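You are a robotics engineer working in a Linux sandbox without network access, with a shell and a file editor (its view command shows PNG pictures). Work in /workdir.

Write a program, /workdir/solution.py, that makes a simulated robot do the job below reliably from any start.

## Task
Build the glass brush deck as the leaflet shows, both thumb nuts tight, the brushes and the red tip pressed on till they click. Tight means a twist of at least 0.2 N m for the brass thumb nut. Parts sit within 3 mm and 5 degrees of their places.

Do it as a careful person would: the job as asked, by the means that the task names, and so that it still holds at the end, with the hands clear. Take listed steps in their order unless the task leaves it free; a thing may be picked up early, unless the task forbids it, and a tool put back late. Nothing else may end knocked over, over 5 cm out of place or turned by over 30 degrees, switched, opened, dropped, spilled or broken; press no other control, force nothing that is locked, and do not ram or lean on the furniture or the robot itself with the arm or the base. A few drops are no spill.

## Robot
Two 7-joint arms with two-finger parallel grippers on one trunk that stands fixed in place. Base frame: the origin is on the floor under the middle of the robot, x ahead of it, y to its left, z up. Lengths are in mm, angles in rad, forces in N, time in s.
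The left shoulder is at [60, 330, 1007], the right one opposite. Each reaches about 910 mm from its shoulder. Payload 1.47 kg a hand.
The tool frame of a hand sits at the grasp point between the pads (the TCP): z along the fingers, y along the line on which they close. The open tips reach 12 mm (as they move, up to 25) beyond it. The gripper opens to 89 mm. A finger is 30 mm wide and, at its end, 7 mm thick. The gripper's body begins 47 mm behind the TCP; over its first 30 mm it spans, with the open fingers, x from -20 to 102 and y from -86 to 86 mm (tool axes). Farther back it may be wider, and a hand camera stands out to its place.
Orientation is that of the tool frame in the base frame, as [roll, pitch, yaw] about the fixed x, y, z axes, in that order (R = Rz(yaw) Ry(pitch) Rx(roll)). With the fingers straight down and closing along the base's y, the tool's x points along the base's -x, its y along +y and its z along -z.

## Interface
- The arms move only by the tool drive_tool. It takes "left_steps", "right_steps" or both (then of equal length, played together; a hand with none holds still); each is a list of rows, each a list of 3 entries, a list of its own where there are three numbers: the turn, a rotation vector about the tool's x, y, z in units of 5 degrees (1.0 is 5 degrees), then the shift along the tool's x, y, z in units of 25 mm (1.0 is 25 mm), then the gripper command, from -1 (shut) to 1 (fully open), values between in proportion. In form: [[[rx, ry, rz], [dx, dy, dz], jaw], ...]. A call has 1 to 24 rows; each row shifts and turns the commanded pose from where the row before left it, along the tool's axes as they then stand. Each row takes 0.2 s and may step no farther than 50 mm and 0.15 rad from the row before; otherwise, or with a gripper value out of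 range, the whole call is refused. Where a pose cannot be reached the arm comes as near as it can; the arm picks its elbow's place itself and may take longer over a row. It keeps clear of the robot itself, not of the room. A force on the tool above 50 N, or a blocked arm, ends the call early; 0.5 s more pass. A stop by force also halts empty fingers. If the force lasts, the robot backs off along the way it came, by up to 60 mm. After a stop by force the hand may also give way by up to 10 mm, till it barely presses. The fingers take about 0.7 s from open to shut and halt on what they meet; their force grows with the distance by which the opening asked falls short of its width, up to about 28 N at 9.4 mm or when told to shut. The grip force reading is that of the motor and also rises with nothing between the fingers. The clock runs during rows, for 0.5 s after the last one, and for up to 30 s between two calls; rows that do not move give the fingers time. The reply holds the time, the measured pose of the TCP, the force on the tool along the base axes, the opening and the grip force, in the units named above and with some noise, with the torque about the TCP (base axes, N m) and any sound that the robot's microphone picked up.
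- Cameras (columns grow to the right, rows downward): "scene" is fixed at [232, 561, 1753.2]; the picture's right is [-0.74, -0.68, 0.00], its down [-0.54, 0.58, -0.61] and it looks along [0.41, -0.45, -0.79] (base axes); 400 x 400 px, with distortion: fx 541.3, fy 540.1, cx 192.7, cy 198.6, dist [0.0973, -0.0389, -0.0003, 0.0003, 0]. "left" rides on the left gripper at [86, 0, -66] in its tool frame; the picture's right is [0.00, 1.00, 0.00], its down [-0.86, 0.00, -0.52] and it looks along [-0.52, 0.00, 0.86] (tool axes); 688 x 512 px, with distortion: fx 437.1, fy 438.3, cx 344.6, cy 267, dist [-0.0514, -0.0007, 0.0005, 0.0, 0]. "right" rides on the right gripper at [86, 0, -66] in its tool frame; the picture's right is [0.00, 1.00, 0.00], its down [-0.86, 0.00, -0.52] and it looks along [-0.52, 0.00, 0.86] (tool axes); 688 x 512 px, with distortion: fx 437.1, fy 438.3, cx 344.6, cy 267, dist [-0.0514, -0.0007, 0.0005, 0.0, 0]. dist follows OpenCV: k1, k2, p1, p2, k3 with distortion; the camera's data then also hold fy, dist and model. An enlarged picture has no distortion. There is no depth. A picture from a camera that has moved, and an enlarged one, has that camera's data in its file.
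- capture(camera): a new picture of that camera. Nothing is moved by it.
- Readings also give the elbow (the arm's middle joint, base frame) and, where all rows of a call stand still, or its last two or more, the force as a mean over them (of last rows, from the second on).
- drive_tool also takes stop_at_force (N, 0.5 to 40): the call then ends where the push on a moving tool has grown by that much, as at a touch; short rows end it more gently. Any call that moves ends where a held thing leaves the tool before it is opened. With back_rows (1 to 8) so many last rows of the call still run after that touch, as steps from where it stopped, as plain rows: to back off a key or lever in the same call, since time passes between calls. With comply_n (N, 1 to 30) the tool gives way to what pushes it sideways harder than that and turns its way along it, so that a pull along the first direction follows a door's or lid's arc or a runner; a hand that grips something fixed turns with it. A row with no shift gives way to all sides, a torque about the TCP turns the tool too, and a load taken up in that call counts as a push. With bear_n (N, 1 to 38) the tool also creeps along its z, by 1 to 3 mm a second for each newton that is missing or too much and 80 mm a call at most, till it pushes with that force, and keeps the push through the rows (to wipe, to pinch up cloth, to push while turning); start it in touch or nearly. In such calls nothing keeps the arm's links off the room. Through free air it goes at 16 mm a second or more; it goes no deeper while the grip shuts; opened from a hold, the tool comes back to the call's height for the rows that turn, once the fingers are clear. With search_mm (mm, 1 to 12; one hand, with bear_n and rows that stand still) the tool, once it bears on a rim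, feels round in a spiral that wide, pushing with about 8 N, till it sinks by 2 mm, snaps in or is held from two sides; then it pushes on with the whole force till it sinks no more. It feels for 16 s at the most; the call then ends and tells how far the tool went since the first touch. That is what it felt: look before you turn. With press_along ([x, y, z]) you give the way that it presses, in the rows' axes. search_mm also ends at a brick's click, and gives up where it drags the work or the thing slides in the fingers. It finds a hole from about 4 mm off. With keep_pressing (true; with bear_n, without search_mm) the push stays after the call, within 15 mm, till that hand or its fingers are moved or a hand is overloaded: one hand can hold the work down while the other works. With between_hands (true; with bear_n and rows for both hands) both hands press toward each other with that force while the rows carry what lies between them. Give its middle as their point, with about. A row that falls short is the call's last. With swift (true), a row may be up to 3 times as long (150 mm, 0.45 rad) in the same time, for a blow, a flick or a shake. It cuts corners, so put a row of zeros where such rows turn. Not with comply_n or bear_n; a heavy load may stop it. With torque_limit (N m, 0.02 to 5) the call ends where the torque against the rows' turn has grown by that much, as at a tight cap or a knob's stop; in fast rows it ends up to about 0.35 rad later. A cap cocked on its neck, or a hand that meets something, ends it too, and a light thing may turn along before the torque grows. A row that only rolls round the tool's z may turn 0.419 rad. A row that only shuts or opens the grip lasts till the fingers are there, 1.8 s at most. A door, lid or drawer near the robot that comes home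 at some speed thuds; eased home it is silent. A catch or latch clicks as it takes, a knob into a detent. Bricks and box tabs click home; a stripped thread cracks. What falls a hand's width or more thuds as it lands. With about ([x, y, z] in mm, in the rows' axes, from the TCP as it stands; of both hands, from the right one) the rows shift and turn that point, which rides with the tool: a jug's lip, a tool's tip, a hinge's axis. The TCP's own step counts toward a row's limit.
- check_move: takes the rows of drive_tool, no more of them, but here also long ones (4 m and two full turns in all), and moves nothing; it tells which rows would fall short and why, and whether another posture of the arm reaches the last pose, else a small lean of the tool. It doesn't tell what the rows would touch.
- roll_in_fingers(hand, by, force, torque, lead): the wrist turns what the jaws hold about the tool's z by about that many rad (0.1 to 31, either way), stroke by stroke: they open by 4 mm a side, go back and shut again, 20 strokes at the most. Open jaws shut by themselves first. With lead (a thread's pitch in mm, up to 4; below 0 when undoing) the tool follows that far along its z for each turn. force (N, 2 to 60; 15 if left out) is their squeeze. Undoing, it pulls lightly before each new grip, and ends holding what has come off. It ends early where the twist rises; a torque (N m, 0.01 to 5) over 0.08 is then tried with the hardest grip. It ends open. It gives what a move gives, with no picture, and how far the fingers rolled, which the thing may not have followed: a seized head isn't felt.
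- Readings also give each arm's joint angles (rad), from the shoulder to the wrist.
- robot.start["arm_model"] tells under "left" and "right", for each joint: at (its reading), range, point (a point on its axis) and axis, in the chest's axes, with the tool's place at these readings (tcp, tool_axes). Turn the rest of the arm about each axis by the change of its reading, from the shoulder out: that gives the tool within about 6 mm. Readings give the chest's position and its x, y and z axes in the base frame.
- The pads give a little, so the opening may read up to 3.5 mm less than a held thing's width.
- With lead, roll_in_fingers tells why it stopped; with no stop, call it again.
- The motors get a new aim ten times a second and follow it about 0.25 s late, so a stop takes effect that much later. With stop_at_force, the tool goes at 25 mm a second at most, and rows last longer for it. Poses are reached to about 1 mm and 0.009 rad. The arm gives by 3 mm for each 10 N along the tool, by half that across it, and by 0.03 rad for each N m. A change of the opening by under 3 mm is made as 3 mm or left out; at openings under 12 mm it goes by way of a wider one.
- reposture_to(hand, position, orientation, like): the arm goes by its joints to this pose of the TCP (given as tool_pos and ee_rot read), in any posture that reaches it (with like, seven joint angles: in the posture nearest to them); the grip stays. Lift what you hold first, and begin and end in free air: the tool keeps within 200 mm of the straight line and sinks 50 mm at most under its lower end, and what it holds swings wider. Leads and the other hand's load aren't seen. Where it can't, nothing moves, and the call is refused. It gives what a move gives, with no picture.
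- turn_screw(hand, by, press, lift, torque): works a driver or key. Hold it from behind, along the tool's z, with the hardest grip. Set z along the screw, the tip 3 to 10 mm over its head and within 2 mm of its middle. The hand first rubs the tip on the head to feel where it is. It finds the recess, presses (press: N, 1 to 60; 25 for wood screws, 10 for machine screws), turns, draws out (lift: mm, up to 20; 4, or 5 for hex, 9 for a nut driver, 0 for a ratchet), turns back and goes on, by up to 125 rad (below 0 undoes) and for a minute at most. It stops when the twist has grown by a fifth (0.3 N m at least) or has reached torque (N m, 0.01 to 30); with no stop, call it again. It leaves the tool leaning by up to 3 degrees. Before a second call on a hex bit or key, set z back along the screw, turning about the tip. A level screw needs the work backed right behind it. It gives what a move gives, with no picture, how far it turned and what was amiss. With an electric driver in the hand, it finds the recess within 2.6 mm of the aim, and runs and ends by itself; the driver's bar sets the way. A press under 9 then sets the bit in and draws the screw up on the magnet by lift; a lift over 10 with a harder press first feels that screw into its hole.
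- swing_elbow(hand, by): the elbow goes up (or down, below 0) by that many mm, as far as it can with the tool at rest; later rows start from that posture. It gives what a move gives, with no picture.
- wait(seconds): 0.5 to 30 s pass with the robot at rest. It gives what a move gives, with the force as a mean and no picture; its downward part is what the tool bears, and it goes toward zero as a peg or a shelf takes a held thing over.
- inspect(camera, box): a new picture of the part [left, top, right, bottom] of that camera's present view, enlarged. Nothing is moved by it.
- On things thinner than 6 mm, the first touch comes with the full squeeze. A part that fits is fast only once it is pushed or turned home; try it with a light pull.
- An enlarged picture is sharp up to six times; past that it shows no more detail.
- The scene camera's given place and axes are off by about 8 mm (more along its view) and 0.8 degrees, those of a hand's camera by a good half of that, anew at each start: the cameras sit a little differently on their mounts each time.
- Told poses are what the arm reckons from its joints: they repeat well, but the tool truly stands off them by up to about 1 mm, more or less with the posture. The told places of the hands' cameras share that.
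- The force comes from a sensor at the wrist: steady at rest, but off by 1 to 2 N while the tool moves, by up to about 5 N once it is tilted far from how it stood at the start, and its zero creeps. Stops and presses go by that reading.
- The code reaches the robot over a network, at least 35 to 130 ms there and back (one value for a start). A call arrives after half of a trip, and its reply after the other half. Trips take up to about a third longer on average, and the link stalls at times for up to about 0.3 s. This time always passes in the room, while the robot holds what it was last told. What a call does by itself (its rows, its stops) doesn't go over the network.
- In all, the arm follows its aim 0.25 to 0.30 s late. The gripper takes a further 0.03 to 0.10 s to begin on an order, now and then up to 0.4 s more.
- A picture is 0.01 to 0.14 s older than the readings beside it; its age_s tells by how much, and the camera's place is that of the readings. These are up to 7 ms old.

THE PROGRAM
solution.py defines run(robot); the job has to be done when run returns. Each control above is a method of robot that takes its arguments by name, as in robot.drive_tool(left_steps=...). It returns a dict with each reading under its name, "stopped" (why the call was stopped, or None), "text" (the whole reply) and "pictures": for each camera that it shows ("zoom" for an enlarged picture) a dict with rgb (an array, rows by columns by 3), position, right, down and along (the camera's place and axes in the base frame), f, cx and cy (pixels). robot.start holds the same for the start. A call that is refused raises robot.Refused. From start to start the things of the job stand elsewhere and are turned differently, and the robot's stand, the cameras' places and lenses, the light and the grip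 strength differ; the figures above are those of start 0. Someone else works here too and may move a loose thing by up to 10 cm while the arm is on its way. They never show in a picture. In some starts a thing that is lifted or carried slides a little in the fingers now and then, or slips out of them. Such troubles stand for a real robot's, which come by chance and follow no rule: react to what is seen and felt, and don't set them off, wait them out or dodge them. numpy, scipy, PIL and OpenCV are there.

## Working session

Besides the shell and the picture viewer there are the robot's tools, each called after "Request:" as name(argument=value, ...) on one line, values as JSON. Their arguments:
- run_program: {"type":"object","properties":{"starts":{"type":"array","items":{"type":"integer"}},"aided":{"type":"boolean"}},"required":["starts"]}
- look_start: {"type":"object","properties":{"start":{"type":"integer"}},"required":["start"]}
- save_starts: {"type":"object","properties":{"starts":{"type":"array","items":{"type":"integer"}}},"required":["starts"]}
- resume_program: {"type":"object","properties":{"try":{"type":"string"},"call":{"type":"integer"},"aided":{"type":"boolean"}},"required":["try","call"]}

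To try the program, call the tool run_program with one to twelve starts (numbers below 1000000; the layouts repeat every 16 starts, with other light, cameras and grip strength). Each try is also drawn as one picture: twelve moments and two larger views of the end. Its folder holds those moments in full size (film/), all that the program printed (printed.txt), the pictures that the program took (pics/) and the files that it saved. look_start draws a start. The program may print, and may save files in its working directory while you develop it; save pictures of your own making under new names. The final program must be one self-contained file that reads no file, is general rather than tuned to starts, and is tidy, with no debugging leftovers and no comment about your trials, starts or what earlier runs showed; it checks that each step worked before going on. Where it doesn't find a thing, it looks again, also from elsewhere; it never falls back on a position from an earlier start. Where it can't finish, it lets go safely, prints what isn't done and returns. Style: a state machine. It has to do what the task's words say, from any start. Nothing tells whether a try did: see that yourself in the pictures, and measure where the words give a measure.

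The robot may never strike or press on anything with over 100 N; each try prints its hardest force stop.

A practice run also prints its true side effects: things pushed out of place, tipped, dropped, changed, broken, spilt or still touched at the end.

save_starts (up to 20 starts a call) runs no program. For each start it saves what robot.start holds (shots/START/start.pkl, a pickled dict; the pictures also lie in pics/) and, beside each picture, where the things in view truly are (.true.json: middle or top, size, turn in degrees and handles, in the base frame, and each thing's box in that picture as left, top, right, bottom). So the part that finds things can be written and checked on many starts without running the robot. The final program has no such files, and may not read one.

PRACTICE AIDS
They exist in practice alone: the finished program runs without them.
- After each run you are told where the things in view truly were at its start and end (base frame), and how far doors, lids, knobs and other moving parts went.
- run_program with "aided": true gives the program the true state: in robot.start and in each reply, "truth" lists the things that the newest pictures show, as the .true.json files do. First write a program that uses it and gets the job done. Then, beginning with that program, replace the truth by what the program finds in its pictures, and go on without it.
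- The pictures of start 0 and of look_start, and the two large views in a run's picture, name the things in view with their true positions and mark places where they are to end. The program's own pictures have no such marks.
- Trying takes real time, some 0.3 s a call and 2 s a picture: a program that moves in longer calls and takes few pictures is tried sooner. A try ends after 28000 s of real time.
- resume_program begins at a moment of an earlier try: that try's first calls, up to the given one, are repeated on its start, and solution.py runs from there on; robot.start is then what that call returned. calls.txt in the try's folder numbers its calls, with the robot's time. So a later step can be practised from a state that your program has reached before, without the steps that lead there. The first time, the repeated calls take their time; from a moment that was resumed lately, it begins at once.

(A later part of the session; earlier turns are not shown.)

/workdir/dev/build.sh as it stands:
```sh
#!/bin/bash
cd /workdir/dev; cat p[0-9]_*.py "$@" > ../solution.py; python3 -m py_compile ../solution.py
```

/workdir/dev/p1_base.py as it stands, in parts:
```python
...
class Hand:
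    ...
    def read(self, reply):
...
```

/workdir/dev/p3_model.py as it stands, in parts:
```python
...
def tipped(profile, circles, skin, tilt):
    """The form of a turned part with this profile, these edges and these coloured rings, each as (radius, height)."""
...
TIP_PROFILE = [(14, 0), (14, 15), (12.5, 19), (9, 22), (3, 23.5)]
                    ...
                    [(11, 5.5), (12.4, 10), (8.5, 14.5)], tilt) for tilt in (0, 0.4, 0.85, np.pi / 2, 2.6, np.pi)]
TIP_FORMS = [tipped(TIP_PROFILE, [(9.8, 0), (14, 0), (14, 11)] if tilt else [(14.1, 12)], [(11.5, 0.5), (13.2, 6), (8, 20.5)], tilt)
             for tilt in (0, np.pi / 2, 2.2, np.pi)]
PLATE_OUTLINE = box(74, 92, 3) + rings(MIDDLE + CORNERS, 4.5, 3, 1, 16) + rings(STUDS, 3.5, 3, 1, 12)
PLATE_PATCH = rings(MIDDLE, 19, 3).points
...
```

```bash
cd /workdir/dev; sed -n 341,660p p4_job.py; cat x_dev.py; cat lg.sh
```

```text
        return share > 0.55

    def free_side(self):
        """The part's pose with its x turned to the way from which the fingers come at it best, and their lean."""
        part, pose = self.step.part, self.source
        bearing, choices = self.hand.bearing(pose), []
        for swing in [wrap(pose[2] - bearing, np.pi)] if part is PLATE else np.linspace(-2.6, 2.6, 27):
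            for lean in (LEAN,) if part is PLATE or is_brush(part) else (LEAN, -0.2, 0.2, 0.8, 1.0):
                choice = np.r_[pose[:2], bearing + swing, pose[3:]]
                above, pos, rot = grasp_pose(part, choice, lean)
                merit = min(self.merit(above, rot), self.merit(pos, rot)) - abs(swing) - 6 * (lean != LEAN)
                choices.append((merit, choice, lean))
        trace('free side', *best_of(choices)) if best_of(choices)[0] < 45.7 else 0  #dev
        return best_of(choices)[1:]

    def side_grasp(self):
        """The tool's pose across the waist of the toppled part, and the lean at which the part would stand upright."""
        hand, part, pose = self.hand, self.step.part, self.source
        waist, shape = placed(pose, UP * part.waist), hand.shape()
        ground = pose[3] + np.min(np.array(part.profile) @ (-np.sin(tilt_of(pose)), np.cos(tilt_of(pose))))
        choices = []
        for spin in np.arange(0, 2 * np.pi, np.pi / 16):
            for lean in np.arange(0.45, 3.7, 0.1):
                rot = axes_of(pose) @ attitude(spin, lean)
                pos = waist - rot @ WAIST_AT
                lift = max(0.0, ground + 1.5 - np.min(pos[2] + shape @ rot[2]))
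                swing = abs(wrap(np.arctan2(rot[0, 1], -rot[1, 1]) - hand.bearing(pos)))
                if rot[2, 2] < -0.8 and lift < 11 and swing < 2.75:
                    merit = (self.merit(pos + UP * lift, rot) - 8 * max(lean, FLAT_LEAN)
                             - 0.5 * lift - 6 * abs(rot[2, 1]) - 0.3 * swing)
                    choices.append((merit, pos + UP * lift, rot, lean))
        if not choices:
            raise Setback('it lies where it cannot be taken')
        trace('side grasp', best_of(choices)[0], best_of(choices)[1], best_of(choices)[2][:, 2], best_of(choices)[3], len(choices))  #dev
        return best_of(choices)[1:]

    def free_bay(self):
        """The tool's pose for setting the held part down, as upright as can be, where there is most room."""
        hand, part, choices = self.hand, self.step.part, []
        for spot in [at(bay, bay[3] + max(part.waist, 12)) + (shift, 0, 0) for bay in self.bays for shift in (0, 25)]:
            for swing in np.linspace(-2.1, 2.1, 15):
                rot = attitude(hand.bearing(spot) + swing, min(self.lean, FLAT_LEAN))
                pos = spot - rot @ WAIST_AT
                room = min(self.clearance(pos, rot), 8) + min(0.5 * self.room(at(spot, BOARD_Z)[None]) - part.radius, 12)
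                merit = room + 50 * hand.reaches(pos, rot) - 2 * abs(abs(swing) - 0.6) - 0.01 * apart(pos, hand.pos)
                choices.append((merit, pos, rot))
        trace('bay', best_of(choices)[0], best_of(choices)[1], best_of(choices)[2][:, 2])  #dev
        return best_of(choices)[1:]

    def measure_grip(self, view):
        """Corrects where the part sits in the jaws, if it can be made out there."""
        hand, part = self.hand, self.step.part
        pose = hand.held()
        free = range(6) if part is PLATE else (0, 1)
        share, seen = fit([view], part.in_hand, pose, free)
        if share < 0.6:
            starts = [np.r_[shift * toward(pose[2])[:2], 0, drop, 0, 0] for shift in (-8, -4, 4, 8) for drop in (0, -4)]
            share, seen = best_of([(share + 0.05, seen)] + [fit([view], part.in_hand, pose + s, free) for s in starts])
        trace('in hand', share, seen - pose, hand.width)  #dev
        if share > 0.5:
            hand.hold(seen)

    def grip_is_good(self):
        return abs(self.hand.width - self.step.part.width) < 3.5

    def check_grip(self):
        if not self.grip_is_good():
            raise Setback('it is not in the jaws as it should be')

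    def seen_in_place(self):
        """Looks whether the part in work is at its place on the case; gives its pose as seen, or None."""
        part, seat = self.step.part, self.step.seat
        self.fitted = self.done + 1
        for height in (170, 230):
            view = self.look_down(at(self.target(), seat + part.height), height + 50 * (part is PLATE))
            self.find_case(view)
            share, pose = fit([view], part.outline, pose_at(self.target(), seat, self.case[2]),
                              (0, 1) if is_brush(part) else (0, 1, 3))
            trace('in place', share, pose[:2] - self.target(), pose[3] - seat, view.colour(placed(pose, part.patch)))  #dev
            if (share > 0.5 and apart(pose, self.target()) < 3.5 and -11 < pose[3] - seat < 6
                    and part.colour(*view.colour(placed(pose, part.patch)))):
                return pose
        self.fitted = self.done
        return None

    def over_target(self, z):
        """The pose for the held part over its place, with the gripper's links turned clear of the tall brush."""
        target = self.target()
        yaw = self.case[2] if self.step.part is PLATE else self.hand.bearing(target)
        if self.step.part is SHORT:
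            off = wrap(np.arctan2(self.case[1] - target[1], self.case[0] - target[0]) - yaw)
            if 1.7 < abs(off) < 2.5:
                yaw += off - np.sign(off) * (1.7 if abs(off) < 2.25 else 2.5)
        return pose_at(target, z, yaw)

    # ---- states

    def prepare(self):
        """Learns how each hand's camera sits, from five views of the bare case."""
        rises = range(-12, 13, 4)
        for hand in self.hands:
            self.park(hand)
        for hand in [hand for hand in self.hands if not hand.mount.any()]:
            self.hand = hand
            if not self.seek_case(rises):
                raise Setback('the case is not to be seen')
            bearing, views, poses = hand.bearing(self.case), [], []
            for height, aside, swing in ((340, 70, 0), (340, -70, 0), (220, 0, 0), (280, 0, 0.8), (280, 0, -0.8)):
                over = at(self.case, RIM_Z) + aside * toward(bearing + np.pi / 2) - 10 * toward(bearing)
                hand.reposture(*hand.viewpoint(over, height, bearing + swing))
                hand.drive([hand.row()])
                views.append(hand.look())
                poses.append(self.find_case(views[-1], rises))
                if poses[-1] is None:
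                    raise Setback('lost sight of the case')
            mount, case, _ = solve_mount(views, OPEN_CASE, poses)
            poses = [pin_down(view.remount(mount), OPEN_CASE, case)[1] for view in views]
            mount, case, shares = solve_mount(views, OPEN_CASE, poses, mount)
            trace('mount', str([round(float(v), 5) for v in mount]), case, np.array(shares))  #dev
            if min(shares) < 0.6:
                raise Setback('the views of the case disagree')
            hand.mount, self.case = mount, case
            self.park(hand)
        self.setbacks = 0
        for place in BOARDS:
            self.survey(place)
        self.bays = [pose for part, pose in self.loose if part is not PLATE and not is_brush(part)]
        return 'find'

    def find(self):
        """Gets a close view of a part of the kind that is needed next."""
        part, tried = self.step.part, []
        lookouts = sorted(LOOKOUTS, key=lambda place: apart(place, self.source))
        while True:
            known = [pose for kind, pose in self.loose if kind is part and all(apart(pose, t) > 10 for t in tried)]
            if known:
                tried.append(min(known, key=lambda pose: apart(pose, self.case)))
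                if self.pick_out(tried[-1]):
                    return 'upend' if is_toppled(part, self.source) else 'grasp'
                self.survey(tried[-1])
            elif lookouts:
                self.survey(lookouts.pop(0))
            else:
                self.setbacks += 2
                raise Setback('none is to be seen')

    def upend(self):
        """Takes a toppled part across its waist, so that the hand can turn it towards upright."""
        hand, part = self.hand, self.step.part
        hand.opening = part.girth + 18
        pos, rot, self.lean = self.side_grasp()
        self.tried.append(rot)
        above = pos - 45 * rot[:, 2]
        hand.swing_towards(above, rot)
        self.travel(above, rot)
        hand.settle(above)
        hand.go(pos, stop_at_force=6)
        hand.set_jaws(0)
        trace('upend', hand.pos - pos, hand.width)  #dev
        if abs(hand.width - part.girth) > 4:
            raise Setback('the toppled part cannot be taken')
        return 'set_down'

    def set_down(self):
        """Sets a part that had to be taken askew down in the open, to be taken afresh."""
        hand = self.hand
        pos, rot = self.free_bay()
        level = self.skyline(pos) + 45 + self.step.part.height
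        hand.rise(level)
        hand.go(hand.pos, attitude(hand.bearing(hand.pos), 0.3))
        hand.go(at(pos, level), rot)
        for _ in range(2):
            hand.go(pos - UP * 12, stop_at_force=4)
        trace('set down', hand.pos - pos, hand.width, hand.force)  #dev
        self.let_go()
        self.source, self.tried = pose_at(pos, BOARD_Z), []
        self.survey(pos)
        self.setbacks += 0.25
        if self.setbacks > TRIES:
            raise Setback('it does not come upright')
        return 'find'

    def grasp(self):
        hand, part = self.hand, self.step.part
        self.source, self.lean = (self.source, LEAN) if self.fitted > self.done else self.free_side()
        above, pos, rot = grasp_pose(part, self.source, self.lean)
        self.tried.append(rot)
        self.travel(above, rot)
        hand.settle(above)
        share, pose = fit([hand.look()], part.outline, self.source, (0, 1, 2) if part is PLATE else (0, 1))
        trace('hover', share, pose - self.source)  #dev
        if self.lean == LEAN and (share < 0.45 or apart(pose, self.source) > 3):
            raise Setback('it is no longer where it was seen')
        hand.go(pos, stop_at_force=6)
        if hand.pos[2] > pos[2] + 4:
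            raise Setback('the fingers met something')
        hand.set_jaws(0)
        self.check_grip()
        if self.lean != LEAN:
            return 'set_down'
        hand.hold(self.source)
        hand.sounds, self.tried = '', []
        if tilt_of(self.source) == 0 and self.source[3] < BOARD_Z + 12:
            self.home = self.source
        self.measure_grip(hand.look())
        return 'click' if self.fitted > self.done else 'carry'

    def carry(self):
        """Brings the part over its place, measuring both the part in the jaws and the case below."""
        hand, step = self.hand, self.step
        for _ in range(3):
            self.convey(self.over_target(step.entry))
            view = hand.look()
            self.measure_grip(view)
            if step.part is not PLATE:
                view.cover(solid(hand.held(), step.part.radius + 1, 0, 0.85 * step.part.height))
                self.find_case(view)
            if apart(hand.held(), self.target()) < 15:
                return 'insert'
        raise Setback('the case does not stay put')

    def insert(self):
        step = self.step
        self.hover(self.over_target(step.entry + 4))
        if not self.lower(step.seat, min(0.45 * (step.entry - step.seat), 8)):
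            raise Setback('it does not go on')
        return step.finish

    def click(self):
        hand = self.hand
        for force in (16, 24, 33):
            if 'snap' not in hand.sounds and hand.held()[3] > self.step.seat - 8:
                hand.press(force)
                trace('press', force, hand.held(), hand.force, hand.sounds)  #dev
        hand.ease()
        trace('eased', hand.held(), hand.force)  #dev
        if 'snap' not in hand.sounds and not hand.tug():
            raise Setback('it does not click')
        self.let_go()
        return 'advance'

    def release(self):
        self.let_go()
        if self.seen_in_place() is None:
            raise Setback('it is not seen in its place')
        return 'tighten' if self.step.part is NUT else 'advance'

    def tighten(self):
        """Runs the nut down with upright fingers until the twist is felt, then snugs it."""
        hand = self.use_hand_near(self.target())
        hand.opening = NUT.width + 12
        view = self.look_down(at(self.target(), STUD_Z), 170)
        self.find_case(view)
        share, nut = fit([view], NUT.outline, pose_at(self.target(), self.step.seat))
        trace('nut', share, nut[:2] - self.target())  #dev
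        bearing = hand.bearing(nut)
        lean = max(0.0, apart(nut, hand.shoulder) - UPRIGHT_REACH) / REACH_PER_LEAN
        rot = turn(lean * toward(bearing - np.pi / 2)) @ attitude(bearing + 1.7, 0)
        down = rot[:, 2] / -rot[2, 2]

        def tool_at(room):
            return at(nut, DECK_Z + 8) + down * (8 - room - 28 * lean) - rot[:, 2] * FINGER_END

        above = tool_at(95) - 25 * toward(bearing)
        hand.reposture(above, rot)
        hand.go(tool_at(30), rot)
        hand.settle(tool_at(30))
        hand.go(tool_at(2.5), stop_at_force=6)
        tight = False
        for _ in range(24):
            tight = hand.roll(2.6, force=20, torque=0.28, lead=1.0)
            if hand.width < NUT.width - 4:
                raise Setback('the nut is not between the jaws')
            hand.go(hand.pos + down * (hand.pos[2] - tool_at(2.5)[2]), rot)
            if tight:
                trace('tight', lean, _, hand.pos)  #dev
                hand.roll(1.2, force=28, torque=0.5)
                break
        hand.go(hand.pos - down * 35)
        hand.go(above)
        hand.reposture(*hand.viewpoint(at(nut, STUD_Z), 210, bearing))
        nut = self.seen_in_place()
        if not tight or nut is None or nut[3] > DECK_Z + 3:
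            raise Setback('the nut is not down tight')
        return 'advance'

    def advance(self):
        self.done = self.fitted = self.done + 1
        self.setbacks = 0
        return 'find' if self.done < len(STEPS) else 'finish'

    def recover(self):
        """Frees the hand, sees how things stand, and takes the step up from there."""
        lost_at, self.fitted = self.hand.pos, self.done
        if self.hand.grip or self.setbacks > 1:
            self.fallen.add(self.step.part.name)
        self.put_back()
        if not all(hand.mount.any() for hand in self.hands):
            return 'prepare'
        if self.seen_in_place() is None:
            self.seek_case()
            self.source = pose_at(lost_at, BOARD_Z)
            self.survey(lost_at)
            return 'find'
        if self.step.finish == 'click':
            self.source = self.over_target(self.step.seat + 2)
            self.hand.opening = self.step.part.width + 18
            return 'grasp'
        return 'tighten' if self.step.part is NUT else 'advance'

    def finish(self):
        if self.done < len(STEPS):
            self.put_back()
        for hand in self.hands:
            self.park(hand)


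def run(robot):
    Job(robot).run()


import pickle, time, copy
np.set_printoptions(suppress=True, precision=2, linewidth=200)
_log, _jlog = open('log.txt', 'w'), open('joints.txt', 'w')
_ctx = {'state': '', 'job': None, 'n': 0, 't': 0, 'views': [], 'snaps': {}}
_PARTS = {s.part.name: s.part for s in STEPS}
def trace(*a):
    s = ' '.join(f'{x:.2f}' if isinstance(x, (float, np.floating)) else str(x) for x in a)
    _log.write(f"{_ctx['t']:.0f} #{_ctx['n']} [{_ctx['job'].done if _ctx['job'] else ''}{_ctx['state']}] {s}\n"); _log.flush()
def note(job):
    _ctx['state'], _ctx['job'] = job.state, job
    snap = {k: v for k, v in vars(job).items() if k not in ('robot', 'hands', 'hand', 'loose') and not callable(v)}
    snap['loose'] = [(p.name, q) for p, q in job.loose]; snap['hand'] = job.hands.index(job.hand)
    snap['hands'] = [{k: v for k, v in vars(h).items() if k != 'robot'} for h in job.hands]
    _ctx['snaps'][_ctx['n']] = copy.deepcopy(snap)
    pickle.dump(_ctx['snaps'], open('snaps.pkl', 'wb'))
def restore(robot, folder, n):
    import glob
    snap = pickle.load(open(glob.glob(f'/workdir/runs/{folder}*')[0] + '/snaps.pkl', 'rb'))[n]
    job = Job.__new__(Job); fresh = None
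    try: fresh = Job(robot)
    except KeyError: pass
    job = fresh or job
    job.robot = robot
    hands = []
    for d in snap.pop('hands'):
        h = Hand.__new__(Hand); vars(h).update(d); h.robot = robot; hands.append(h)
    job.hands, job.hand = hands, hands[snap.pop('hand')]
    job.loose = [(_PARTS[p], q) for p, q in snap.pop('loose')]
    job.fallen, job.tried, job.lean, job.home = set(), [], LEAN, snap['source']
    if 'home' not in snap:
        snap.pop('bays', 0)
        first = [v for k, v in sorted(pickle.load(open('/workdir/runs/030_start25/snaps.pkl', 'rb')).items()) if v['state'] == 'find'][0]
        job.bays = [q for p, q in first['loose'] if 'wheel' in p or 'nut' in p or 'tip' in p]
    for h in hands: h.twist = 0.0
    vars(job).update(snap); _ctx['n'] = n; _ctx['job'] = job
    return job
def watch(hand, reply):
    _ctx['n'] += reply is not hand.robot.start; _ctx['t'] = reply['t']
    _jlog.write(f"{_ctx['n']} {_ctx['job'].done if _ctx['job'] else 0} {_ctx['state'] or '-'} {hand.side} " + ' '.join(f'{v:.0f}' for v in hand.pos) + f" {np.arctan2(hand.rot[0, 1], -hand.rot[1, 1]):.2f} " + ' '.join(f'{v:.2f}' for v in reply[hand.side + '_joint angles']) + '\n'); _jlog.flush()
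    s = reply.get('stopped'); odd = {k: str(v)[:90] for k, v in reply.items() if 'reach' in k or (k == 'heard' and v != 'snap') or 'short' in k}
    if s and 'as much as was asked' not in s and 'torque asked' not in s: odd['stopped'] = s[:110]
    if odd: trace('!!', hand.side, hand.pos, hand.width, odd)
def keep(hand, view):
    _ctx['n'] += 1; job = _ctx['job']
    _ctx['views'].append(dict(n=_ctx['n'], state=_ctx['state'], done=job.done, fitted=job.fitted, side=hand.side, mount=hand.mount, case=job.case, pos=hand.pos, rot=hand.rot,
                              width=hand.width, held=hand.held() if hand.grip else None, source=job.source))
    pickle.dump(_ctx['views'], open('views.pkl', 'wb'))
#!/bin/bash
cut -c1-190 /workdir/runs/$1*/log.txt | grep -v '   form\|hover\|in hand\|\] case\|  spot\|in place 0.[0-4]' | sed -E 's/ +/ /g; s/(black|blue|deck)\[[^]]*\] ?//g' | ${2:-cat}
```

```bash
cd /workdir/dev; mkdir -p old/v5; cp p*.py old/v5/
python3 - <<'E'
s=open('p3_model.py').read()
old=s[s.index("TIP_FORMS ="):s.index("PLATE_OUTLINE =")]
new='''TIP_FORMS = [tipped(TIP_PROFILE, [(9.5, 0), (13.6, 0), (14, 11)] if tilt else [(14.1, 12)],
                    [(11.5, 0.5), (13.2, 6), (8, 20.5)], tilt) for tilt in (0, np.pi / 2, 2.1, 2.55, np.pi)]
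'''
open('p3_model.py','w').write(s.replace(old,new))
E
./build.sh x_dev.py; ls ../runs | tail -3
```

```text
055_start25
056_start25
057_start25
```

Request:
run_program(starts=[51,52,53,54,55,56])

```text
start 51: the program ran to its end; ended at 1092 s after 506 calls; force stops 0; side effects: none; picture: runs/058_start51/film.png
truly, at the start (base frame, mm): brush deck case middle [693.0, -35.0, 774.0], turned -81.0 degrees; orange drive wheel middle [663.0, 280.0, 758.0], turned -96.0 degrees; white drive wheel middle [672.0, 369.0, 758.0], turned -96.0 degrees; white drive wheel middle [654.0, 192.0, 758.0], turned -96.0 degrees; white drive wheel middle [591.0, 333.0, 758.0], turned -96.0 degrees; white drive wheel middle [582.0, 244.0, 758.0], turned -96.0 degrees; deck plate middle [782.0, 268.0, 767.0], turned -96.0 degrees; tall black glass brush middle [735.0, -263.0, 814.0], turned -95.0 degrees; short blue glass brush middle [658.0, -213.0, 799.0], turned -95.0 degrees; short blue glass brush middle [651.0, -301.0, 799.0], turned -95.0 degrees; short blue glass brush middle [644.0, -389.0, 799.0], turned -95.0 degrees; short blue glass brush middle [727.0, -352.0, 799.0], turned -95.0 degrees; red brush tip middle [572.0, -295.0, 760.0], turned -95.0 degrees; brass thumb nut middle [577.0, -225.0, 756.0], turned -95.0 degrees; brass thumb nut middle [566.0, -364.0, 756.0], turned -95.0 degrees
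truly, at the end (base frame, mm): brush deck case middle [692.0, -35.0, 774.0], turned -81.0 degrees; orange drive wheel middle [692.0, -35.0, 768.0], turned -119.0 degrees; white drive wheel middle [658.0, -83.0, 768.0], turned -106.0 degrees; white drive wheel middle [728.0, 13.0, 768.0], turned -108.0 degrees; white drive wheel middle [741.0, -70.0, 768.0], turned -127.0 degrees; white drive wheel middle [644.0, 0.0, 768.0], turned -115.0 degrees; deck plate middle [693.0, -34.0, 789.0], turned -81.0 degrees; tall black glass brush middle [692.0, -35.0, 849.0], turned -77.0 degrees; short blue glass brush middle [727.0, 13.0, 834.0], turned -78.0 degrees; short blue glass brush middle [644.0, 0.0, 834.0], turned -69.0 degrees; short blue glass brush middle [657.0, -83.0, 834.0], turned -67.0 degrees; short blue glass brush middle [740.0, -70.0, 834.0], turned -47.0 degrees; red brush tip middle [692.0, -35.0, 915.0], turned -76.0 degrees; brass thumb nut middle [704.0, -112.0, 789.0], turned 179.0 degrees; brass thumb nut middle [680.0, 42.0, 789.0], turned -90.0 degrees; brush board middle [706.0, -306.0, 754.0], turned -95.0 degrees
white wheel, grasp: it is no longer where it was seen

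start 52: the program ran to its end; ended at 989 s after 477 calls; force stops 0; side effects: none; picture: runs/058_start52/film.png
truly, at the start (base frame, mm): brush deck case middle [700.0, -10.0, 774.0], turned -90.0 degrees; orange drive wheel middle [656.0, 289.0, 758.0], turned -87.0 degrees; white drive wheel middle [652.0, 378.0, 758.0], turned -87.0 degrees; white drive wheel middle [660.0, 201.0, 758.0], turned -87.0 degrees; white drive wheel middle [577.0, 330.0, 758.0], turned -87.0 degrees; white drive wheel middle [581.0, 241.0, 758.0], turned -87.0 degrees; deck plate middle [776.0, 295.0, 767.0], turned -87.0 degrees; tall black glass brush middle [730.0, -266.0, 814.0], turned -93.0 degrees; short blue glass brush middle [652.0, -218.0, 799.0], turned -93.0 degrees; short blue glass brush middle [647.0, -306.0, 799.0], turned -93.0 degrees; short blue glass brush middle [643.0, -394.0, 799.0], turned -93.0 degrees; short blue glass brush middle [725.0, -355.0, 799.0], turned -93.0 degrees; red brush tip middle [568.0, -302.0, 760.0], turned -93.0 degrees; brass thumb nut middle [571.0, -232.0, 756.0], turned -93.0 degrees; brass thumb nut middle [564.0, -372.0, 756.0], turned -93.0 degrees; drive wheel board middle [706.0, 292.0, 748.0], turned -87.0 degrees
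truly, at the end (base frame, mm): brush deck case middle [699.0, -10.0, 774.0], turned -90.0 degrees; orange drive wheel middle [700.0, -10.0, 768.0], turned -104.0 degrees; white drive wheel middle [742.0, 32.0, 768.0], turned -97.0 degrees; white drive wheel middle [742.0, -53.0, 768.0], turned -112.0 degrees; deck plate middle [700.0, -9.0, 789.0], turned -90.0 degrees; tall black glass brush middle [699.0, -10.0, 849.0], turned -72.0 degrees; short blue glass brush middle [741.0, 32.0, 834.0], turned -76.0 degrees; short blue glass brush middle [657.0, 32.0, 834.0], turned -65.0 degrees; short blue glass brush middle [657.0, -52.0, 834.0], turned -62.0 degrees; short blue glass brush middle [741.0, -52.0, 834.0], turned -54.0 degrees; red brush tip middle [699.0, -10.0, 915.0], turned -70.0 degrees; brass thumb nut middle [699.0, -88.0, 789.0], turned -123.0 degrees; brass thumb nut middle [700.0, 68.0, 789.0], turned -85.0 degrees; brush board middle [702.0, -309.0, 753.0], turned -93.0 degrees; drive wheel board middle [706.0, 292.0, 748.0], turned -87.0 degrees

start 53: the program ran to its end; ended at 1027 s after 497 calls; force stops 0; side effects: none; picture: runs/058_start53/film.png
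truly, at the start (base frame, mm): brush deck case middle [670.0, -7.0, 774.0], turned -69.0 degrees; orange drive wheel middle [669.0, 294.0, 758.0], turned -87.0 degrees; white drive wheel middle [665.0, 383.0, 758.0], turned -87.0 degrees; white drive wheel middle [673.0, 205.0, 758.0], turned -87.0 degrees; white drive wheel middle [590.0, 335.0, 758.0], turned -87.0 degrees; white drive wheel middle [594.0, 246.0, 758.0], turned -87.0 degrees; deck plate middle [789.0, 300.0, 767.0], turned -87.0 degrees; tall black glass brush middle [726.0, -266.0, 814.0], turned -86.0 degrees; short blue glass brush middle [643.0, -228.0, 799.0], turned -86.0 degrees; short blue glass brush middle [649.0, -316.0, 799.0], turned -86.0 degrees; short blue glass brush middle [654.0, -404.0, 799.0], turned -86.0 degrees; short blue glass brush middle [731.0, -356.0, 799.0], turned -86.0 degrees; red brush tip middle [569.0, -321.0, 760.0], turned -86.0 degrees; brass thumb nut middle [565.0, -251.0, 756.0], turned -86.0 degrees; brass thumb nut middle [573.0, -391.0, 756.0], turned -86.0 degrees; drive wheel board middle [719.0, 296.0, 748.0], turned -87.0 degrees
truly, at the end (base frame, mm): brush deck case middle [669.0, -7.0, 774.0], turned -68.0 degrees; orange drive wheel middle [670.0, -7.0, 768.0], turned -114.0 degrees; white drive wheel middle [646.0, -62.0, 768.0], turned -126.0 degrees; white drive wheel middle [693.0, 47.0, 768.0], turned -99.0 degrees; white drive wheel middle [724.0, -31.0, 768.0], turned -116.0 degrees; white drive wheel middle [615.0, 16.0, 768.0], turned -82.0 degrees; deck plate middle [670.0, -6.0, 789.0], turned -69.0 degrees; tall black glass brush middle [669.0, -7.0, 849.0], turned -64.0 degrees; short blue glass brush middle [693.0,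 47.0, 834.0], turned -66.0 degrees; short blue glass brush middle [615.0, 16.0, 834.0], turned -56.0 degrees; short blue glass brush middle [646.0, -62.0, 834.0], turned -54.0 degrees; short blue glass brush middle [724.0, -31.0, 834.0], turned -70.0 degrees; red brush tip middle [669.0, -7.0, 915.0], turned -60.0 degrees; brass thumb nut middle [698.0, -80.0, 789.0], turned -103.0 degrees; brass thumb nut middle [641.0, 65.0, 789.0], turned -74.0 degrees; brush board middle [704.0, -313.0, 753.0], turned -86.0 degrees
white wheel, grasp: it is not in the jaws as it should be

start 54: the program ran to its end; ended at 1043 s after 497 calls; force stops 0; side effects: none; picture: runs/058_start54/film.png
truly, at the start (base frame, mm): brush deck case middle [709.0, 14.0, 774.0], turned -106.0 degrees; orange drive wheel middle [659.0, 298.0, 758.0], turned -92.0 degrees; white drive wheel middle [661.0, 387.0, 758.0], turned -92.0 degrees; white drive wheel middle [656.0, 209.0, 758.0], turned -92.0 degrees; white drive wheel middle [583.0, 345.0, 758.0], turned -92.0 degrees; white drive wheel middle [580.0, 256.0, 758.0], turned -92.0 degrees; deck plate middle [779.0, 295.0, 767.0], turned -92.0 degrees; tall black glass brush middle [729.0, -254.0, 814.0], turned -93.0 degrees; short blue glass brush middle [652.0, -207.0, 799.0], turned -93.0 degrees; short blue glass brush middle [647.0, -295.0, 799.0], turned -93.0 degrees; short blue glass brush middle [643.0, -383.0, 799.0], turned -93.0 degrees; short blue glass brush middle [725.0, -344.0, 799.0], turned -93.0 degrees; red brush tip middle [567.0, -291.0, 760.0], turned -93.0 degrees; brass thumb nut middle [571.0, -221.0, 756.0], turned -93.0 degrees; brass thumb nut middle [564.0, -361.0,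 756.0], turned -93.0 degrees; drive wheel board middle [709.0, 297.0, 748.0], turned -92.0 degrees
truly, at the end (base frame, mm): brush deck case middle [708.0, 14.0, 774.0], turned -106.0 degrees; orange drive wheel middle [708.0, 13.0, 768.0], turned -114.0 degrees; white drive wheel middle [760.0, 42.0, 768.0], turned -101.0 degrees; deck plate middle [709.0, 14.0, 789.0], turned -106.0 degrees; tall black glass brush middle [708.0, 14.0, 849.0], turned -72.0 degrees; short blue glass brush middle [760.0, 43.0, 834.0], turned -77.0 degrees; short blue glass brush middle [679.0, 66.0, 834.0], turned -64.0 degrees; short blue glass brush middle [656.0, -15.0, 834.0], turned -59.0 degrees; short blue glass brush middle [737.0, -38.0, 834.0], turned -69.0 degrees; red brush tip middle [708.0, 14.0, 915.0], turned -70.0 degrees; brass thumb nut middle [687.0, -61.0, 789.0], turned -88.0 degrees; brass thumb nut middle [729.0, 89.0, 789.0], turned -89.0 degrees; brush board middle [702.0, -298.0, 753.0], turned -93.0 degrees; drive wheel board middle [709.0, 297.0, 748.0], turned -92.0 degrees
thumb nut, grasp: it is no longer where it was seen

start 55: the program ran to its end; ended at 1232 s after 628 calls; force stops 0; side effects: none; picture: runs/058_start55/film.png
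truly, at the start (base frame, mm): brush deck case middle [704.0, -23.0, 774.0], turned -93.0 degrees; orange drive wheel middle [669.0, 289.0, 758.0], turned -87.0 degrees; white drive wheel middle [665.0, 378.0, 758.0], turned -87.0 degrees; white drive wheel middle [674.0, 200.0, 758.0], turned -87.0 degrees; white drive wheel middle [590.0, 330.0, 758.0], turned -87.0 degrees; white drive wheel middle [594.0, 241.0, 758.0], turned -87.0 degrees; deck plate middle [789.0, 295.0, 767.0], turned -87.0 degrees; tall black glass brush middle [730.0, -267.0, 814.0], turned -88.0 degrees; short blue glass brush middle [648.0, -227.0, 799.0], turned -88.0 degrees; short blue glass brush middle [652.0, -315.0, 799.0], turned -88.0 degrees; short blue glass brush middle [655.0, -403.0, 799.0], turned -88.0 degrees; short blue glass brush middle [733.0, -357.0, 799.0], turned -88.0 degrees; red brush tip middle [572.0, -318.0, 760.0], turned -88.0 degrees; brass thumb nut middle [569.0, -248.0, 756.0], turned -88.0 degrees; brass thumb nut middle [574.0, -388.0, 756.0], turned -88.0 degrees
truly, at the end (base frame, mm): brush deck case middle [703.0, -23.0, 774.0], turned -93.0 degrees; deck plate middle [704.0, -23.0, 789.0], turned -93.0 degrees; tall black glass brush middle [703.0, -23.0, 849.0], turned -68.0 degrees; short blue glass brush middle [699.0, -253.0, 782.0], turned -112.0 degrees; short blue glass brush middle [747.0, 16.0, 834.0], turned -62.0 degrees; short blue glass brush middle [742.0, -68.0, 834.0], turned -43.0 degrees; short blue glass brush middle [663.0, 21.0, 834.0], turned -55.0 degrees; red brush tip middle [703.0, -23.0, 915.0], turned -64.0 degrees; brass thumb nut middle [698.0, -101.0, 789.0], turned -107.0 degrees; brass thumb nut middle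 [707.0, 55.0, 789.0], turned -79.0 degrees; brush board middle [707.0, -313.0, 754.0], turned -88.0 degrees; drive wheel board middle [719.0, 292.0, 748.0], turned -87.0 degrees
deck plate, carry: it is not in the jaws as it should be
short blue brush, carry: it is not in the jaws as it should be
short blue brush, find: none is to be seen
short blue brush, find: none is to be seen
not done: short blue brush

start 56: the program ran to its end; ended at 791 s after 402 calls; force stops 0; side effects: none; picture: runs/058_start56/film.png
truly, at the start (base frame, mm): brush deck case middle [720.0, -17.0, 774.0], turned -82.0 degrees; orange drive wheel middle [657.0, 286.0, 758.0], turned -87.0 degrees; white drive wheel middle [652.0, 375.0, 758.0], turned -87.0 degrees; white drive wheel middle [663.0, 197.0, 758.0], turned -87.0 degrees; white drive wheel middle [578.0, 326.0, 758.0], turned -87.0 degrees; white drive wheel middle [583.0, 237.0, 758.0], turned -87.0 degrees; deck plate middle [777.0, 293.0, 767.0], turned -87.0 degrees; tall black glass brush middle [736.0, -256.0, 814.0], turned -94.0 degrees; short blue glass brush middle [658.0, -208.0, 799.0], turned -94.0 degrees; short blue glass brush middle [653.0, -296.0, 799.0], turned -94.0 degrees; short blue glass brush middle [647.0, -383.0, 799.0], turned -94.0 degrees; short blue glass brush middle [730.0, -345.0, 799.0], turned -94.0 degrees; red brush tip middle [573.0, -291.0, 760.0], turned -94.0 degrees; brass thumb nut middle [578.0, -221.0, 756.0], turned -94.0 degrees; brass thumb nut middle [569.0, -360.0, 756.0], turned -94.0 degrees; brush board middle [708.0, -299.0, 753.0], turned -94.0 degrees
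truly, at the end (base frame, mm): brush deck case middle [719.0, -17.0, 774.0], turned -82.0 degrees; orange drive wheel middle [720.0, -17.0, 768.0], turned -109.0 degrees; white drive wheel middle [684.0, -64.0, 768.0], turned -124.0 degrees; white drive wheel middle [756.0, 30.0, 768.0], turned -92.0 degrees; white drive wheel middle [767.0, -53.0, 768.0], turned -114.0 degrees; deck plate middle [719.0, -16.0, 789.0], turned -82.0 degrees; tall black glass brush middle [750.0, -244.0, 814.0], turned -92.0 degrees; short blue glass brush middle [672.0, -198.0, 799.0], turned -92.0 degrees; short blue glass brush middle [670.0, -285.0, 799.0], turned -74.0 degrees; short blue glass brush middle [665.0, -374.0, 799.0], turned -92.0 degrees; short blue glass brush middle [747.0, -334.0, 799.0], turned -92.0 degrees; red brush tip middle [588.0, -283.0, 760.0], turned -92.0 degrees; brass thumb nut middle [730.0, -94.0, 789.0], turned -123.0 degrees; brass thumb nut middle [644.0, -310.0, 756.0], turned -74.0 degrees; drive wheel board middle [707.0, 289.0, 748.0], turned -87.0 degrees; brush board middle [724.0, -288.0, 753.0], turned -92.0 degrees
thumb nut, grasp: it is not in the jaws as it should be
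thumb nut, grasp: the arm was stopped on its way
thumb nut, grasp: the arm was stopped on its way
thumb nut, grasp: it is not in the jaws as it should be
thumb nut, grasp: the arm was stopped on its way
thumb nut, grasp: it is not in the jaws as it should be
not done: thumb nut
not done: tall black brush
not done: red tip
not done: short blue brush
not done: short blue brush
not done: short blue brush
not done: short blue brush
```

```bash
cd /workdir/dev; ./lg.sh 058_start56 "tail -60"; echo; ./lg.sh 058_start55 "tail -50"; for s in 51 52 53 54; do echo == $s; grep -a 'SETBACK\|!!\|free side\|untwist' ../runs/058_start$s/log.txt | cut -c1-200; done
```

```text
127 #76 [1find] picked 0.95 [663.39 198.7 0. 748.21 0.01 -0. ]
146 #90 [1insert] lower [756.21 32.11 -0.41 758.54 0. -0.01] 758 [-0.5 -1.5 5.4]
151 #95 [1release] in place 0.88 [ 0.41 -0.07] 0.41 [183.33 185.2 179.25]
158 #101 [2find] rough [583.47 238.15 0. 748.49 0. 0. ]
158 #101 [2find] picked 0.93 [583.52 238.28 0. 747.79 0.01 0. ]
175 #113 [2insert] lower [672.94 20.27 -0.47 757.91 -0. -0. ] 758 [-0.1 -1.4 4.8]
180 #118 [2release] in place 0.89 [ 0.51 -0.18] 0.44 [197.65 199.63 193.23]
188 #124 [3find] rough [578.43 327.11 0. 748.44 0. 0. ]
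188 #124 [3find] picked 0.94 [578.43 327.2 0. 748.12 0.01 0. ]
206 #136 [3insert] lower [767.56 -52.08 -0.49 758.05 -0. -0.01] 758 [-0.5 -1. 4.6]
211 #141 [3release] in place 0.88 [ 0.33 -0.23] 0.34 [190.16 191.64 186.05]
220 #147 [4find] rough [652.68 376.12 0. 748.32 0. 0. ]
220 #147 [4find] picked 0.94 [652.69 376.19 0. 748.26 0.01 0. ]
237 #157 [4insert] lower [684.4 -62.59 -0.56 757.79 -0. 0. ] 758 [ 0.5 -1.8 2.3]
241 #161 [4release] in place 0.90 [0.52 0.05] 0.31 [188.95 190.48 185.03]
247 #167 [5find] rough [777.38 294.9 0.06 755.74 0. -0. ]
247 #167 [5find] picked 0.89 [777.57 294.64 0.06 755.82 0. -0. ]
263 #179 [5insert] lower [720. -15.34 0.14 778.5 -0. -0. ] 778 [ 0.9 -2.8 0.4]
267 #183 [5release] in place 0.78 [-0.25 0.04] 1.40 [170.54 172.01 167.01]
276 #190 [6find] rough [ 576.19 -221.18 0. 747.88 0. 0. ]
276 #190 [6find] picked 1.00 [ 576.25 -221.11 0. 747. 0. 0. ]
294 #203 [6insert] lower [729.48 -92.01 0.34 796.37 0. -0.01] 788 [-0.5 0.2 0. ]
295 #204 [6insert] lower [730.2 -91.59 0.34 796.12 0. -0. ] 788 [0. 0.5 0.1]
299 #205 [6insert] !! right [720.5 -96.8 819.7] 24.80 {'stopped': 'stopped in row 10 (right hand): it sank and bears again, or is held from two sides; the commanded pose is now '}
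299 #205 [6insert] lower [728.87 -94.14 0.34 787.5 0.01 -0.02] 788 [0.03 0.25 5.14]
305 #210 [6release] in place 0.96 [ 0.3 -2.37] -0.42 [231.89 217.66 67.23]
306 #212 [6tighten] nut 0.96 [0.02 0.07]
518 #249 [6tighten] tight 0.00 14 [729.2 -94.6 808.9]
539 #255 [6tighten] in place 1.00 [-0.06 0.1 ] -7.01 [240.69 225.26 68.61]
550 #263 [7find] survey [ 567.81 -360.31] thumb[ 614. -325. 749.] red[ 572. -292. 754.] blu
558 #269 [7find] rough [ 613.64 -325.01 0. 748.31 0. 0. ]
558 #269 [7find] picked 1.00 [ 613.61 -325. 0. 748.06 0. 0. ]
558 #269 [7grasp] free side 35.17 [ 613.61 -325. 0.61 748. 0. 0. ] 1.00
572 #278 [7grasp] SETBACK it is not in the jaws as it should be
588 #290 [7recover] survey [ 596.6 -336.5] thumb[ 622. -317. 750.] red[ 573. -292. 754.] bl
596 #296 [7find] rough [ 622.26 -316.53 0. 748.24 0. 0. ]
596 #296 [7find] picked 0.93 [ 622.26 -316.53 0. 748.49 0. 0. ]
596 #296 [7grasp] free side 18.31 [ 622.26 -316.53 0.22 748. 0. 0. ] 0.80
605 #300 [7grasp] SETBACK the arm was stopped on its way
620 #312 [7recover] survey [ 609. -319.4] thumb[ 621. -318. 751.]T0.1
632 #318 [7find] rough [ 622.49 -316.77 0.08 748.29 -0.02 -0.01]
632 #318 [7find] picked 0.95 [ 622.4 -316.51 0. 748.29 0. 0. ]
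632 #318 [7grasp] free side 14.56 [ 622.4 -316.51 0.22 748. 0. 0. ] 0.80
646 #322 [7grasp] SETBACK the arm was stopped on its way
661 #334 [7recover] survey [ 608.9 -319.5] thumb[ 622. -317. 751.]
674 #340 [7find] rough [ 623.23 -317.85 1.86 747.63 -0.08 -0.06]
674 #340 [7find] picked 0.94 [ 622.43 -316.75 0. 747.5 0. 0. ]
674 #340 [7grasp] free side 11.75 [ 622.43 -316.75 0.62 748. 0. 0. ] 1.00
692 #347 [7grasp] SETBACK it is not in the jaws as it should be
708 #359 [7recover] survey [ 606.1 -330.5] thumb[ 630. -314. 753.]T0.1
721 #365 [7find] rough [ 630.46 -312.59 1.66 748.88 -0.06 0.03]
721 #365 [7find] picked 0.91 [ 630.85 -311.72 0. 748.72 0. 0. ]
721 #365 [7grasp] free side 8.18 [ 630.85 -311.72 0.23 748. 0. 0. ] 0.80
734 #369 [7grasp] SETBACK the arm was stopped on its way
749 #381 [7recover] survey [ 616.8 -314.9] thumb[ 629. -313. 752.]T0.1
762 #387 [7find] rough [ 630.47 -313.94 1.2 745.98 -0.09 0.03]
762 #387 [7find] picked 0.92 [ 630.93 -312.65 0. 746.15 0. 0. ]
762 #387 [7grasp] free side 8.48 [ 630.93 -312.65 0.63 748. 0. 0. ] 1.00
784 #398 [7grasp] !! right [ 614.8 -324.8 777.9] 0.00 {'stopped': 'stopped in row 1 (right hand): the held thing left the tool; the commanded pose is now the measured one'}
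784 #398 [7grasp] SETBACK it is not in the jaws as it should be

1078 #519 [13find] survey [ 840 -480]
1082 #521 [13find] survey [ 840 -240]
1085 #523 [13find] survey [ 600 -120]
1088 #525 [13find] survey [ 720 -120]
1090 #527 [13find] survey [ 840 -120]
1097 #531 [13find] survey [600 0]
1100 #533 [13find] survey [720 0]
1102 #535 [13find] survey [840 0]
1105 #537 [13find] survey [600 120]
1108 #539 [13find] survey [720 120]
1110 #541 [13find] survey [840 120]
1114 #543 [13find] survey [600 240]
1116 #545 [13find] survey [720 240]
1118 #547 [13find] survey [840 240]
1122 #549 [13find] survey [600 360]
1124 #551 [13find] survey [720 360]
1126 #553 [13find] survey [840 360]
1130 #555 [13find] survey [600 480]
1132 #557 [13find] survey [720 480]
1134 #559 [13find] survey [840 480]
1134 #559 [13find] SETBACK none is to be seen
1150 #569 [13recover] survey [801.1 472.5]
1152 #571 [13find] survey [840 480]
1154 #573 [13find] survey [720 480]
1157 #575 [13find] survey [840 360]
1161 #577 [13find] survey [720 360]
1163 #579 [13find] survey [600 480]
1166 #581 [13find] survey [600 360]
1170 #583 [13find] survey [840 240]
1172 #585 [13find] survey [720 240]
1175 #587 [13find] survey [600 240]
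1178 #589 [13find] survey [840 120]
1180 #591 [13find] survey [720 120]
1183 #593 [13find] survey [600 120]
1186 #595 [13find] survey [840 0]
1189 #597 [13find] survey [720 0]
1191 #599 [13find] survey [600 0]
1198 #603 [13find] survey [ 840 -120]
1201 #605 [13find] survey [ 720 -120]
1204 #607 [13find] survey [ 600 -120]
1207 #609 [13find] survey [ 840 -240]
1210 #611 [13find] survey [ 720 -240]
1212 #613 [13find] survey [ 600 -240]
1215 #615 [13find] survey [ 840 -360]
1218 #617 [13find] survey [ 720 -360]
1220 #619 [13find] survey [ 600 -360]
1223 #621 [13find] survey [ 840 -480]
1226 #623 [13find] survey [ 720 -480]
1228 #625 [13find] survey [ 600 -480]
1228 #625 [13find] SETBACK none is to be seen
== 51
222 #140 [4grasp] SETBACK it is no longer where it was seen
249 #157 [4grasp] free side 45.60 [636.95 332.48  -0.4  748.     0.     0.  ] 0.55
340 #224 [6insert] !! right [ 697.4 -114.   819.1] 24.80 {'stopped': 'stopped in row 10 (right hand): it sank and bears again, or is held from two sides; the commanded pose is now '}
== 52
== 53
166 #106 [2grasp] SETBACK it is not in the jaws as it should be
189 #122 [2grasp] free side 45.60 [650.86 204.2   -0.61 748.     0.     0.  ] 0.55
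== 54
293 #200 [6grasp] SETBACK it is no longer where it was seen
316 #218 [6grasp] free side 45.60 [ 571.28 -189.46   -0.13  748.      0.      0.  ] 0.55
```

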